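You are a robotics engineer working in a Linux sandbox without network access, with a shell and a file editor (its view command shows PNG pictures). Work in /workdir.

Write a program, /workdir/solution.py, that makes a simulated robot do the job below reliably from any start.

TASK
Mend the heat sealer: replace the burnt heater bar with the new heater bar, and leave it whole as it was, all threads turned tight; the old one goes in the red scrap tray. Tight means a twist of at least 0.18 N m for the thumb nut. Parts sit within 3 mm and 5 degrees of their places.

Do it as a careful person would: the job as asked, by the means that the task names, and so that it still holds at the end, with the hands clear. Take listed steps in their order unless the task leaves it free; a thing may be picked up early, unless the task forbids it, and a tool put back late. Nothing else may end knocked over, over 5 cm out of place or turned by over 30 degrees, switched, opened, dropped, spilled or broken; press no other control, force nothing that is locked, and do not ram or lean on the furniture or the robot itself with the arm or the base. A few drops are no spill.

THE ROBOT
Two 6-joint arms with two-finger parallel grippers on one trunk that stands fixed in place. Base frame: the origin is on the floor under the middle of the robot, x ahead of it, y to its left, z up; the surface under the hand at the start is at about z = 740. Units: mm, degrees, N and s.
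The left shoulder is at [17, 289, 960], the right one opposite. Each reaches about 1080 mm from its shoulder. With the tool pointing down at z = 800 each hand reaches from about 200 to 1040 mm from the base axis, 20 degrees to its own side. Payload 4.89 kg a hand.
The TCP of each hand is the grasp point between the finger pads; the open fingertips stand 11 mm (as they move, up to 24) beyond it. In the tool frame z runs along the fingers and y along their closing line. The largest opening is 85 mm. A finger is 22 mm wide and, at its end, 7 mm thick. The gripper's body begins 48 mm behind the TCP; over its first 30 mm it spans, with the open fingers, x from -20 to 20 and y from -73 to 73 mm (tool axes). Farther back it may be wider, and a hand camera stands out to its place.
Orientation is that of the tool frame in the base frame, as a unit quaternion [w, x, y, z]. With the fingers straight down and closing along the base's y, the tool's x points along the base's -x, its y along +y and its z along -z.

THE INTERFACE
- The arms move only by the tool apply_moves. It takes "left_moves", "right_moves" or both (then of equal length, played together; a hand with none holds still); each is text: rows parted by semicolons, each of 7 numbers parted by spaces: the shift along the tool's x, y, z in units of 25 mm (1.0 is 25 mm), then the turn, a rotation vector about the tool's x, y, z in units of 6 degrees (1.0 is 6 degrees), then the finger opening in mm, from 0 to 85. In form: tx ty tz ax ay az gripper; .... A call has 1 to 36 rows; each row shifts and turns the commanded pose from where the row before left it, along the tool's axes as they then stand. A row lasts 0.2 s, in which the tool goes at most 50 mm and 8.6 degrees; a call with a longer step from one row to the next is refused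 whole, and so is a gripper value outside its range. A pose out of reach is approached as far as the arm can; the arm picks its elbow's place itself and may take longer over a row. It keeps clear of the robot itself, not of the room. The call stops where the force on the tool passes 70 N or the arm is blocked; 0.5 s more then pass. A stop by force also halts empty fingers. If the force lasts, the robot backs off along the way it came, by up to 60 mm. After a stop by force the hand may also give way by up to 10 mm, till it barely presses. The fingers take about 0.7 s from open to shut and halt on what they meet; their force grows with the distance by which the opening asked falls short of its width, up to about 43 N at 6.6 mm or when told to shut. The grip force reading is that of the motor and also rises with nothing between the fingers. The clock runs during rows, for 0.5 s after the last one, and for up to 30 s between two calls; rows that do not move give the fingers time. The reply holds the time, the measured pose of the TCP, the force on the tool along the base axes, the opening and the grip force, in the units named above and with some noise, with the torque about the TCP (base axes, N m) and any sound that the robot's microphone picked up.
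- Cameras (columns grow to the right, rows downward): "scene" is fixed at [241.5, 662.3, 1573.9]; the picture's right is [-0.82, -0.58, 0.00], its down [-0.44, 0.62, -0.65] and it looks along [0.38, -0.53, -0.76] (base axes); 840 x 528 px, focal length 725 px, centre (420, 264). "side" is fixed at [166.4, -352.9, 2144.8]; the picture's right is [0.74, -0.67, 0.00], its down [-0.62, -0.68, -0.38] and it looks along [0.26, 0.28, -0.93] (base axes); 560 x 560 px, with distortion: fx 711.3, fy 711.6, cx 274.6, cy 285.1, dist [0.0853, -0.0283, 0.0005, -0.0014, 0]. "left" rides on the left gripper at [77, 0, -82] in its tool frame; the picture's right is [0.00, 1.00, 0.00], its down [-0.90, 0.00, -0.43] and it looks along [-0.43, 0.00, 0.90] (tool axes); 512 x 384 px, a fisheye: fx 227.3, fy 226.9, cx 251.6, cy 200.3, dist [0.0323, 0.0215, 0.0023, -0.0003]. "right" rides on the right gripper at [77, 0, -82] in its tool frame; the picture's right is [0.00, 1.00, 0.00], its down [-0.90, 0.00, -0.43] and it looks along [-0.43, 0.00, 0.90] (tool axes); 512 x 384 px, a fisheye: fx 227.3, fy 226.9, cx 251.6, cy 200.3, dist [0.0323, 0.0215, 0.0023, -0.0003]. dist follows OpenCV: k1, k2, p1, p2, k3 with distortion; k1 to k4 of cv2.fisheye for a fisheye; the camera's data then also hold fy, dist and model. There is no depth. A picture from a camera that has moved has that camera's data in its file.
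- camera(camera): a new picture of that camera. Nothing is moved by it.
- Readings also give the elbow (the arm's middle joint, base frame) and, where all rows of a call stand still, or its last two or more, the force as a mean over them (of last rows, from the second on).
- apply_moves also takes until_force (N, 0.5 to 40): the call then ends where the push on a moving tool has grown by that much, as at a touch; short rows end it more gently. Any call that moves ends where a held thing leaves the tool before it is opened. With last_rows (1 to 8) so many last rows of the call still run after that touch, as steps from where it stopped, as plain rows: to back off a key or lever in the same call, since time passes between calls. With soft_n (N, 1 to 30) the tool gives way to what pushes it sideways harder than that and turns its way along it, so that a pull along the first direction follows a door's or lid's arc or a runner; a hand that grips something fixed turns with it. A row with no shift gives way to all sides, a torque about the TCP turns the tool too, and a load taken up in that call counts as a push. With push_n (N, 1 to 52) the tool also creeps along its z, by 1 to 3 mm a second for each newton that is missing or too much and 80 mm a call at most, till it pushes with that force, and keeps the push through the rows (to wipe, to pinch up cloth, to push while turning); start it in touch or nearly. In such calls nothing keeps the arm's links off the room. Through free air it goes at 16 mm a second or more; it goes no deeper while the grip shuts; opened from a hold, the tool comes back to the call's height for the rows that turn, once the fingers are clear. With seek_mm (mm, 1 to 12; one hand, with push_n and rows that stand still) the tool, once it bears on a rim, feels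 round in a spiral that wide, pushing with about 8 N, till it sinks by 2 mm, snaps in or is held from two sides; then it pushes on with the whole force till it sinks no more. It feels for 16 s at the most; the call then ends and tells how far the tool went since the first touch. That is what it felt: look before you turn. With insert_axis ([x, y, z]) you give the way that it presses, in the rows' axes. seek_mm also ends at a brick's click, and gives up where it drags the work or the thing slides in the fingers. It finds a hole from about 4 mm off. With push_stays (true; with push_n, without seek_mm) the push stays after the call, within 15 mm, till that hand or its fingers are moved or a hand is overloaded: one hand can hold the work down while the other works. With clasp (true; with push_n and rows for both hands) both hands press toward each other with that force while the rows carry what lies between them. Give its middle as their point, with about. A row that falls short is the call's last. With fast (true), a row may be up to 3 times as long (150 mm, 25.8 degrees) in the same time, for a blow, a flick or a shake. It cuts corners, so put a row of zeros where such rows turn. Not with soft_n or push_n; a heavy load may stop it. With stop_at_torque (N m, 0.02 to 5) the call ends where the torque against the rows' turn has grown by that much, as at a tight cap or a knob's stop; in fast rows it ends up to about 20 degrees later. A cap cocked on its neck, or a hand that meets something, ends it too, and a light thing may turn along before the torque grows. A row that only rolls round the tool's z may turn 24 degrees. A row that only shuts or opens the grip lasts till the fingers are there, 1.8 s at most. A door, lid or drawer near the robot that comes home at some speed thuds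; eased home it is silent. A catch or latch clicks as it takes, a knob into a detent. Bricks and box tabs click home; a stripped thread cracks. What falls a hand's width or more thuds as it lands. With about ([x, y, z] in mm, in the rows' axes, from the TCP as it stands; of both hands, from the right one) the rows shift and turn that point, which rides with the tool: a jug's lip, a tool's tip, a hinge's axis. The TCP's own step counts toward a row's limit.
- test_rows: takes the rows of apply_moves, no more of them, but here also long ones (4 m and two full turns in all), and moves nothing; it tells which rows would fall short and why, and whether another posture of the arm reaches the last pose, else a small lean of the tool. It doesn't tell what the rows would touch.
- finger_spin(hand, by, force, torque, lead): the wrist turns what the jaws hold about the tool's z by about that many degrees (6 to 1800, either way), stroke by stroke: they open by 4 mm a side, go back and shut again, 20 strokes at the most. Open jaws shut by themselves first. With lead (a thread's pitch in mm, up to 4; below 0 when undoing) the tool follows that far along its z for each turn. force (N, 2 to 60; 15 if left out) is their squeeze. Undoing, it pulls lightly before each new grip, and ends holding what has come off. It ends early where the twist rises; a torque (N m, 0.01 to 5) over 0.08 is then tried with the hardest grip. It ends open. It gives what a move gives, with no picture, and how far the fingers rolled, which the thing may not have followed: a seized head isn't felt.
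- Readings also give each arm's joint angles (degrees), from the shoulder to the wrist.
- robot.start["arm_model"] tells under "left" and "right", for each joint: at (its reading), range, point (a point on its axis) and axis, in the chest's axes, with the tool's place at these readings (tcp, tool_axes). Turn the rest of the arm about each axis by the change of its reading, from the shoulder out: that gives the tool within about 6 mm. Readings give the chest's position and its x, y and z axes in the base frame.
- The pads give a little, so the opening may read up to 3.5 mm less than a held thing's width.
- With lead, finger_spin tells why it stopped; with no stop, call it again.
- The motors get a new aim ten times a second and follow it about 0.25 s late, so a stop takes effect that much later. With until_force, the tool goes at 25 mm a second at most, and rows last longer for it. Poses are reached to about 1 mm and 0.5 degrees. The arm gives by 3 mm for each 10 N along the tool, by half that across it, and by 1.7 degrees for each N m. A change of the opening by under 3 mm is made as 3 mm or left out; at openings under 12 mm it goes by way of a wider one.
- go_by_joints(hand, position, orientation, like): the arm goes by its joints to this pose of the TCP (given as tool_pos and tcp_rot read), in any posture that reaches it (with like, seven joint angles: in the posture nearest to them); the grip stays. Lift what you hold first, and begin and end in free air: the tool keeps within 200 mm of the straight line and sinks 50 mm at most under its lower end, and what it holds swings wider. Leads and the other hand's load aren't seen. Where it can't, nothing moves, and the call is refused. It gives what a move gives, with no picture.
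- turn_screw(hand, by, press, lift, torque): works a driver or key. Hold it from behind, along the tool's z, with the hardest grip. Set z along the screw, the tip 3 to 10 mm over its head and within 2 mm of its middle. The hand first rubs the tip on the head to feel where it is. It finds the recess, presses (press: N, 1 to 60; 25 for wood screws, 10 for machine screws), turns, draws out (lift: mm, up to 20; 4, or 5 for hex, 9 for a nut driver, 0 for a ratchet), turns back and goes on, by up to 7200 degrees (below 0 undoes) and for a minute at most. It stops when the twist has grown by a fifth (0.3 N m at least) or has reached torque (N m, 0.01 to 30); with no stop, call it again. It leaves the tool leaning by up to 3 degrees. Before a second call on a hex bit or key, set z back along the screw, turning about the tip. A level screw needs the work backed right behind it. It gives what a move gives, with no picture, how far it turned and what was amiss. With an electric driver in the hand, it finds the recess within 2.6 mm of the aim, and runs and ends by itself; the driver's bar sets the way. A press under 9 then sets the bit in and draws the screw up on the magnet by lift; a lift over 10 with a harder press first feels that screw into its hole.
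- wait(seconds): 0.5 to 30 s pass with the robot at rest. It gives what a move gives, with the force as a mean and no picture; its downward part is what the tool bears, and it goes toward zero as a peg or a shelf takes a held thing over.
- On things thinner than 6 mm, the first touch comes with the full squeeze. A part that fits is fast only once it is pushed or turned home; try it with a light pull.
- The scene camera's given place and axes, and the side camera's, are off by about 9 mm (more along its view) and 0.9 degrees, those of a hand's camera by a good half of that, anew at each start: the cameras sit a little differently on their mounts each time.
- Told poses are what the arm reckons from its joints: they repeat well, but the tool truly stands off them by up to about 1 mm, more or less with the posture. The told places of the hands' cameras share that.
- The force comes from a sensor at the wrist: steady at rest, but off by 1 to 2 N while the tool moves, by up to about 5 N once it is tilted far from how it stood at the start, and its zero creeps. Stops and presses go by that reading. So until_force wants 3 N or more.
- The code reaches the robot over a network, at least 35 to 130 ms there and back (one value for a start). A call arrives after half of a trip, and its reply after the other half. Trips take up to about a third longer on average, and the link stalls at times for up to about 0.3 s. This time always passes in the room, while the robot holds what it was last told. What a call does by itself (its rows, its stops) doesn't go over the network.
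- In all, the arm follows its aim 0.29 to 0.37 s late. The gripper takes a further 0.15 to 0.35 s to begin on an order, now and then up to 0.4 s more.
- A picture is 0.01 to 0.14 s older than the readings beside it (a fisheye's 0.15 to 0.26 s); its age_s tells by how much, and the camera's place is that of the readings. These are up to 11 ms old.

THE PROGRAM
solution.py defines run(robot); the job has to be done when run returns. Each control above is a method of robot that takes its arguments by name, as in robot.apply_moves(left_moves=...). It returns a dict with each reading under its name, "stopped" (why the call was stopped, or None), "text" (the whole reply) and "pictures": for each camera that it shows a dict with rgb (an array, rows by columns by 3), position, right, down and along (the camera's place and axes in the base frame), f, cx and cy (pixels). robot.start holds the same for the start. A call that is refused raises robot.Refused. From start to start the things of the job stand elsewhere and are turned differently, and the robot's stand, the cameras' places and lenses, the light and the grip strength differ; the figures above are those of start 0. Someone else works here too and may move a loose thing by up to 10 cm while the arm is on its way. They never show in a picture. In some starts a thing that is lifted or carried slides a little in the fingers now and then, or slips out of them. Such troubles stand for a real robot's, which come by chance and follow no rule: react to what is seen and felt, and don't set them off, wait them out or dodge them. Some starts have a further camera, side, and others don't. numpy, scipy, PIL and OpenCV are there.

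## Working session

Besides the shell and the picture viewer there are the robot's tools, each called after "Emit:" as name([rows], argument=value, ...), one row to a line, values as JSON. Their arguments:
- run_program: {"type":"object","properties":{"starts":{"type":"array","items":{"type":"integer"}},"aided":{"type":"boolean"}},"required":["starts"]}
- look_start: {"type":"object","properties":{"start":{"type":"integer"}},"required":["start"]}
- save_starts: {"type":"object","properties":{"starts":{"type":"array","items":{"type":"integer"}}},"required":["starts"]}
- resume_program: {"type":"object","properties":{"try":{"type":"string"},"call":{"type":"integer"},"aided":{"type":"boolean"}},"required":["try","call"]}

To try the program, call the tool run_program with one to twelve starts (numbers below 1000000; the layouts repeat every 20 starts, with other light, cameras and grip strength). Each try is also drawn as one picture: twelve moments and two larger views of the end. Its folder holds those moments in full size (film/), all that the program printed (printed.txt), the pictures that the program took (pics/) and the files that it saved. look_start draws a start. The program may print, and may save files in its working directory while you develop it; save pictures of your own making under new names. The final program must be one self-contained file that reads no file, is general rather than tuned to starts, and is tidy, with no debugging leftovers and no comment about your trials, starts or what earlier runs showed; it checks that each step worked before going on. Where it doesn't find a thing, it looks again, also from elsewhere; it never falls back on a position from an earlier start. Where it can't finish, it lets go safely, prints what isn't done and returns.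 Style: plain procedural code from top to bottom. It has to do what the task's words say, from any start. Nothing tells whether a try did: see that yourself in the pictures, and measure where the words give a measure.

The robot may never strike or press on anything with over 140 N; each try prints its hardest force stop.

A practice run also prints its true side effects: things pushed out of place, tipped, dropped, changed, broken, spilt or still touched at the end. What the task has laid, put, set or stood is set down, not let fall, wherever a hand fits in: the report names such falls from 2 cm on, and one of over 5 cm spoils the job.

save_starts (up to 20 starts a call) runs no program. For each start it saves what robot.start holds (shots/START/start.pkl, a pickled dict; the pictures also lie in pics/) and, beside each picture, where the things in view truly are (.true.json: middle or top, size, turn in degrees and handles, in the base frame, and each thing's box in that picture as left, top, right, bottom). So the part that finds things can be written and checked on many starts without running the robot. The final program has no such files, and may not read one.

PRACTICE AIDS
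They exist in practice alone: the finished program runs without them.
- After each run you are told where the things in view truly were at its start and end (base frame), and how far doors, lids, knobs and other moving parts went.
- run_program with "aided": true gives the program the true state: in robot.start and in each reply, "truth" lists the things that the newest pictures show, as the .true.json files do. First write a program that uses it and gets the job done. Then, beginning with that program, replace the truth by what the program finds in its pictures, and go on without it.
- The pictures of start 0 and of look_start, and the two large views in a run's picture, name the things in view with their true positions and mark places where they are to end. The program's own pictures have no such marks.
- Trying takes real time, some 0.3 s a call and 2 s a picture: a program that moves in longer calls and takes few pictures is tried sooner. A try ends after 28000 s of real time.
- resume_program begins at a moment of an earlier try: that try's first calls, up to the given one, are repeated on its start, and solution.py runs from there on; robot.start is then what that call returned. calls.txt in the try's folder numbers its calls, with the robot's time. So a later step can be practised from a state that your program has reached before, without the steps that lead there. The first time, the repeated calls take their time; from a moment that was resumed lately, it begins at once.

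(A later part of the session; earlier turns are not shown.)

```bash
cd /workdir && wc -l solution.py && python3 -m py_compile solution.py && echo compiled && ls -d runs/035* && ls runs/035_start200 && ls -l --time-style=full-iso solution.py runs/035_start203 | head -20; for d in runs/035*; do echo "== $d"; tail -n 6 $d/printed.txt; done; echo; grep -nE "open\(|truth|pickle|imwrite|\.save\(|np\.load|imread" solution.py
```

```text
1623 solution.py
compiled
runs/035_start200
runs/035_start203
runs/035_start206
runs/035_start209
runs/035_start212
runs/035_start213
runs/035_start214
runs/035_start215
runs/035_start216
runs/035_start217
runs/035_start218
runs/035_start219
calls.txt
film
film.png
pics
printed.txt
solution.py
-rw-r--r-- 1 agent agent 73199 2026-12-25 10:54:58.391865735 +0000 solution.py

runs/035_start203:
total 1628
-rw-r--r-- 1 agent agent   11243 1970-01-01 00:00:00.000000000 +0000 calls.txt
drwxr-xr-x 2 agent agent    4096 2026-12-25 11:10:33.954081252 +0000 film
-rw-r--r-- 1 agent agent 1566280 1970-01-01 00:00:00.000000000 +0000 film.png
drwxr-xr-x 2 agent agent    4096 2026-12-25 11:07:10.198365584 +0000 pics
-rw-r--r-- 1 agent agent      22 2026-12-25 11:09:49.987442554 +0000 printed.txt
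-rw-r--r-- 1 agent agent   73199 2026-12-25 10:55:39.591238643 +0000 solution.py
== runs/035_start200
Setback: the new bar slipped out of the fingers.
The sealer is mended.
== runs/035_start203
The sealer is mended.
== runs/035_start206
Setback: the fingers did not get down round the new bar.
The sealer is mended.
== runs/035_start209
The sealer is mended.
== runs/035_start212
The sealer is mended.
== runs/035_start213
The sealer is mended.
== runs/035_start214
The sealer is mended.
== runs/035_start215
The sealer is mended.
== runs/035_start216
The sealer is mended.
== runs/035_start217
The sealer is mended.
== runs/035_start218
The sealer is mended.
== runs/035_start219
The sealer is mended.
```

View /workdir/runs/035_start200/film.png

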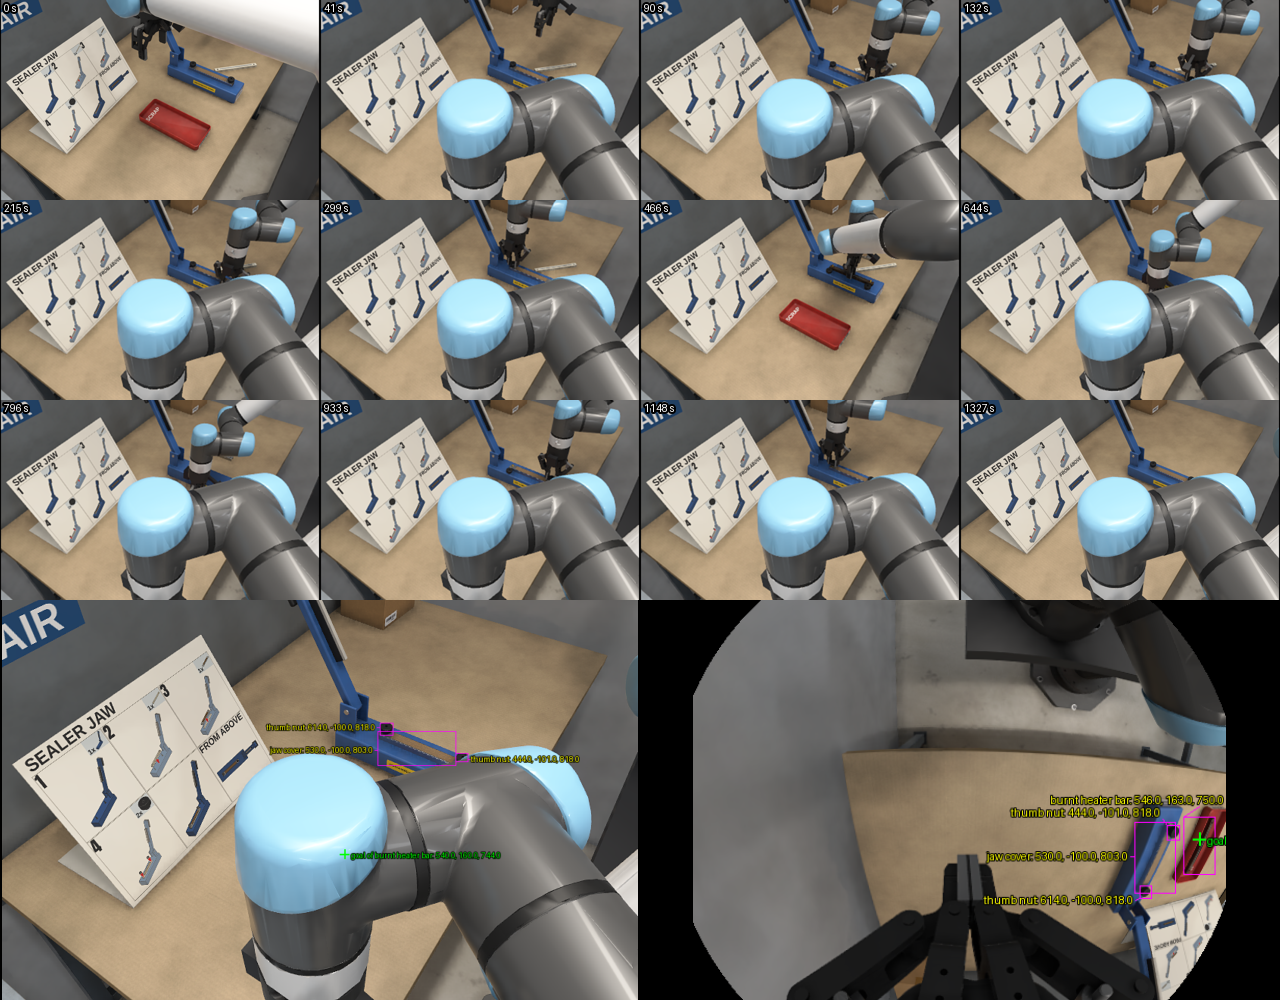

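```bash
cd /workdir && for d in runs/035*; do cmp solution.py $d/solution.py && echo "same as $d"; done
```

```text
same as runs/035_start200
same as runs/035_start203
same as runs/035_start206
same as runs/035_start209
same as runs/035_start212
same as runs/035_start213
same as runs/035_start214
same as runs/035_start215
same as runs/035_start216
same as runs/035_start217
same as runs/035_start218
same as runs/035_start219
```

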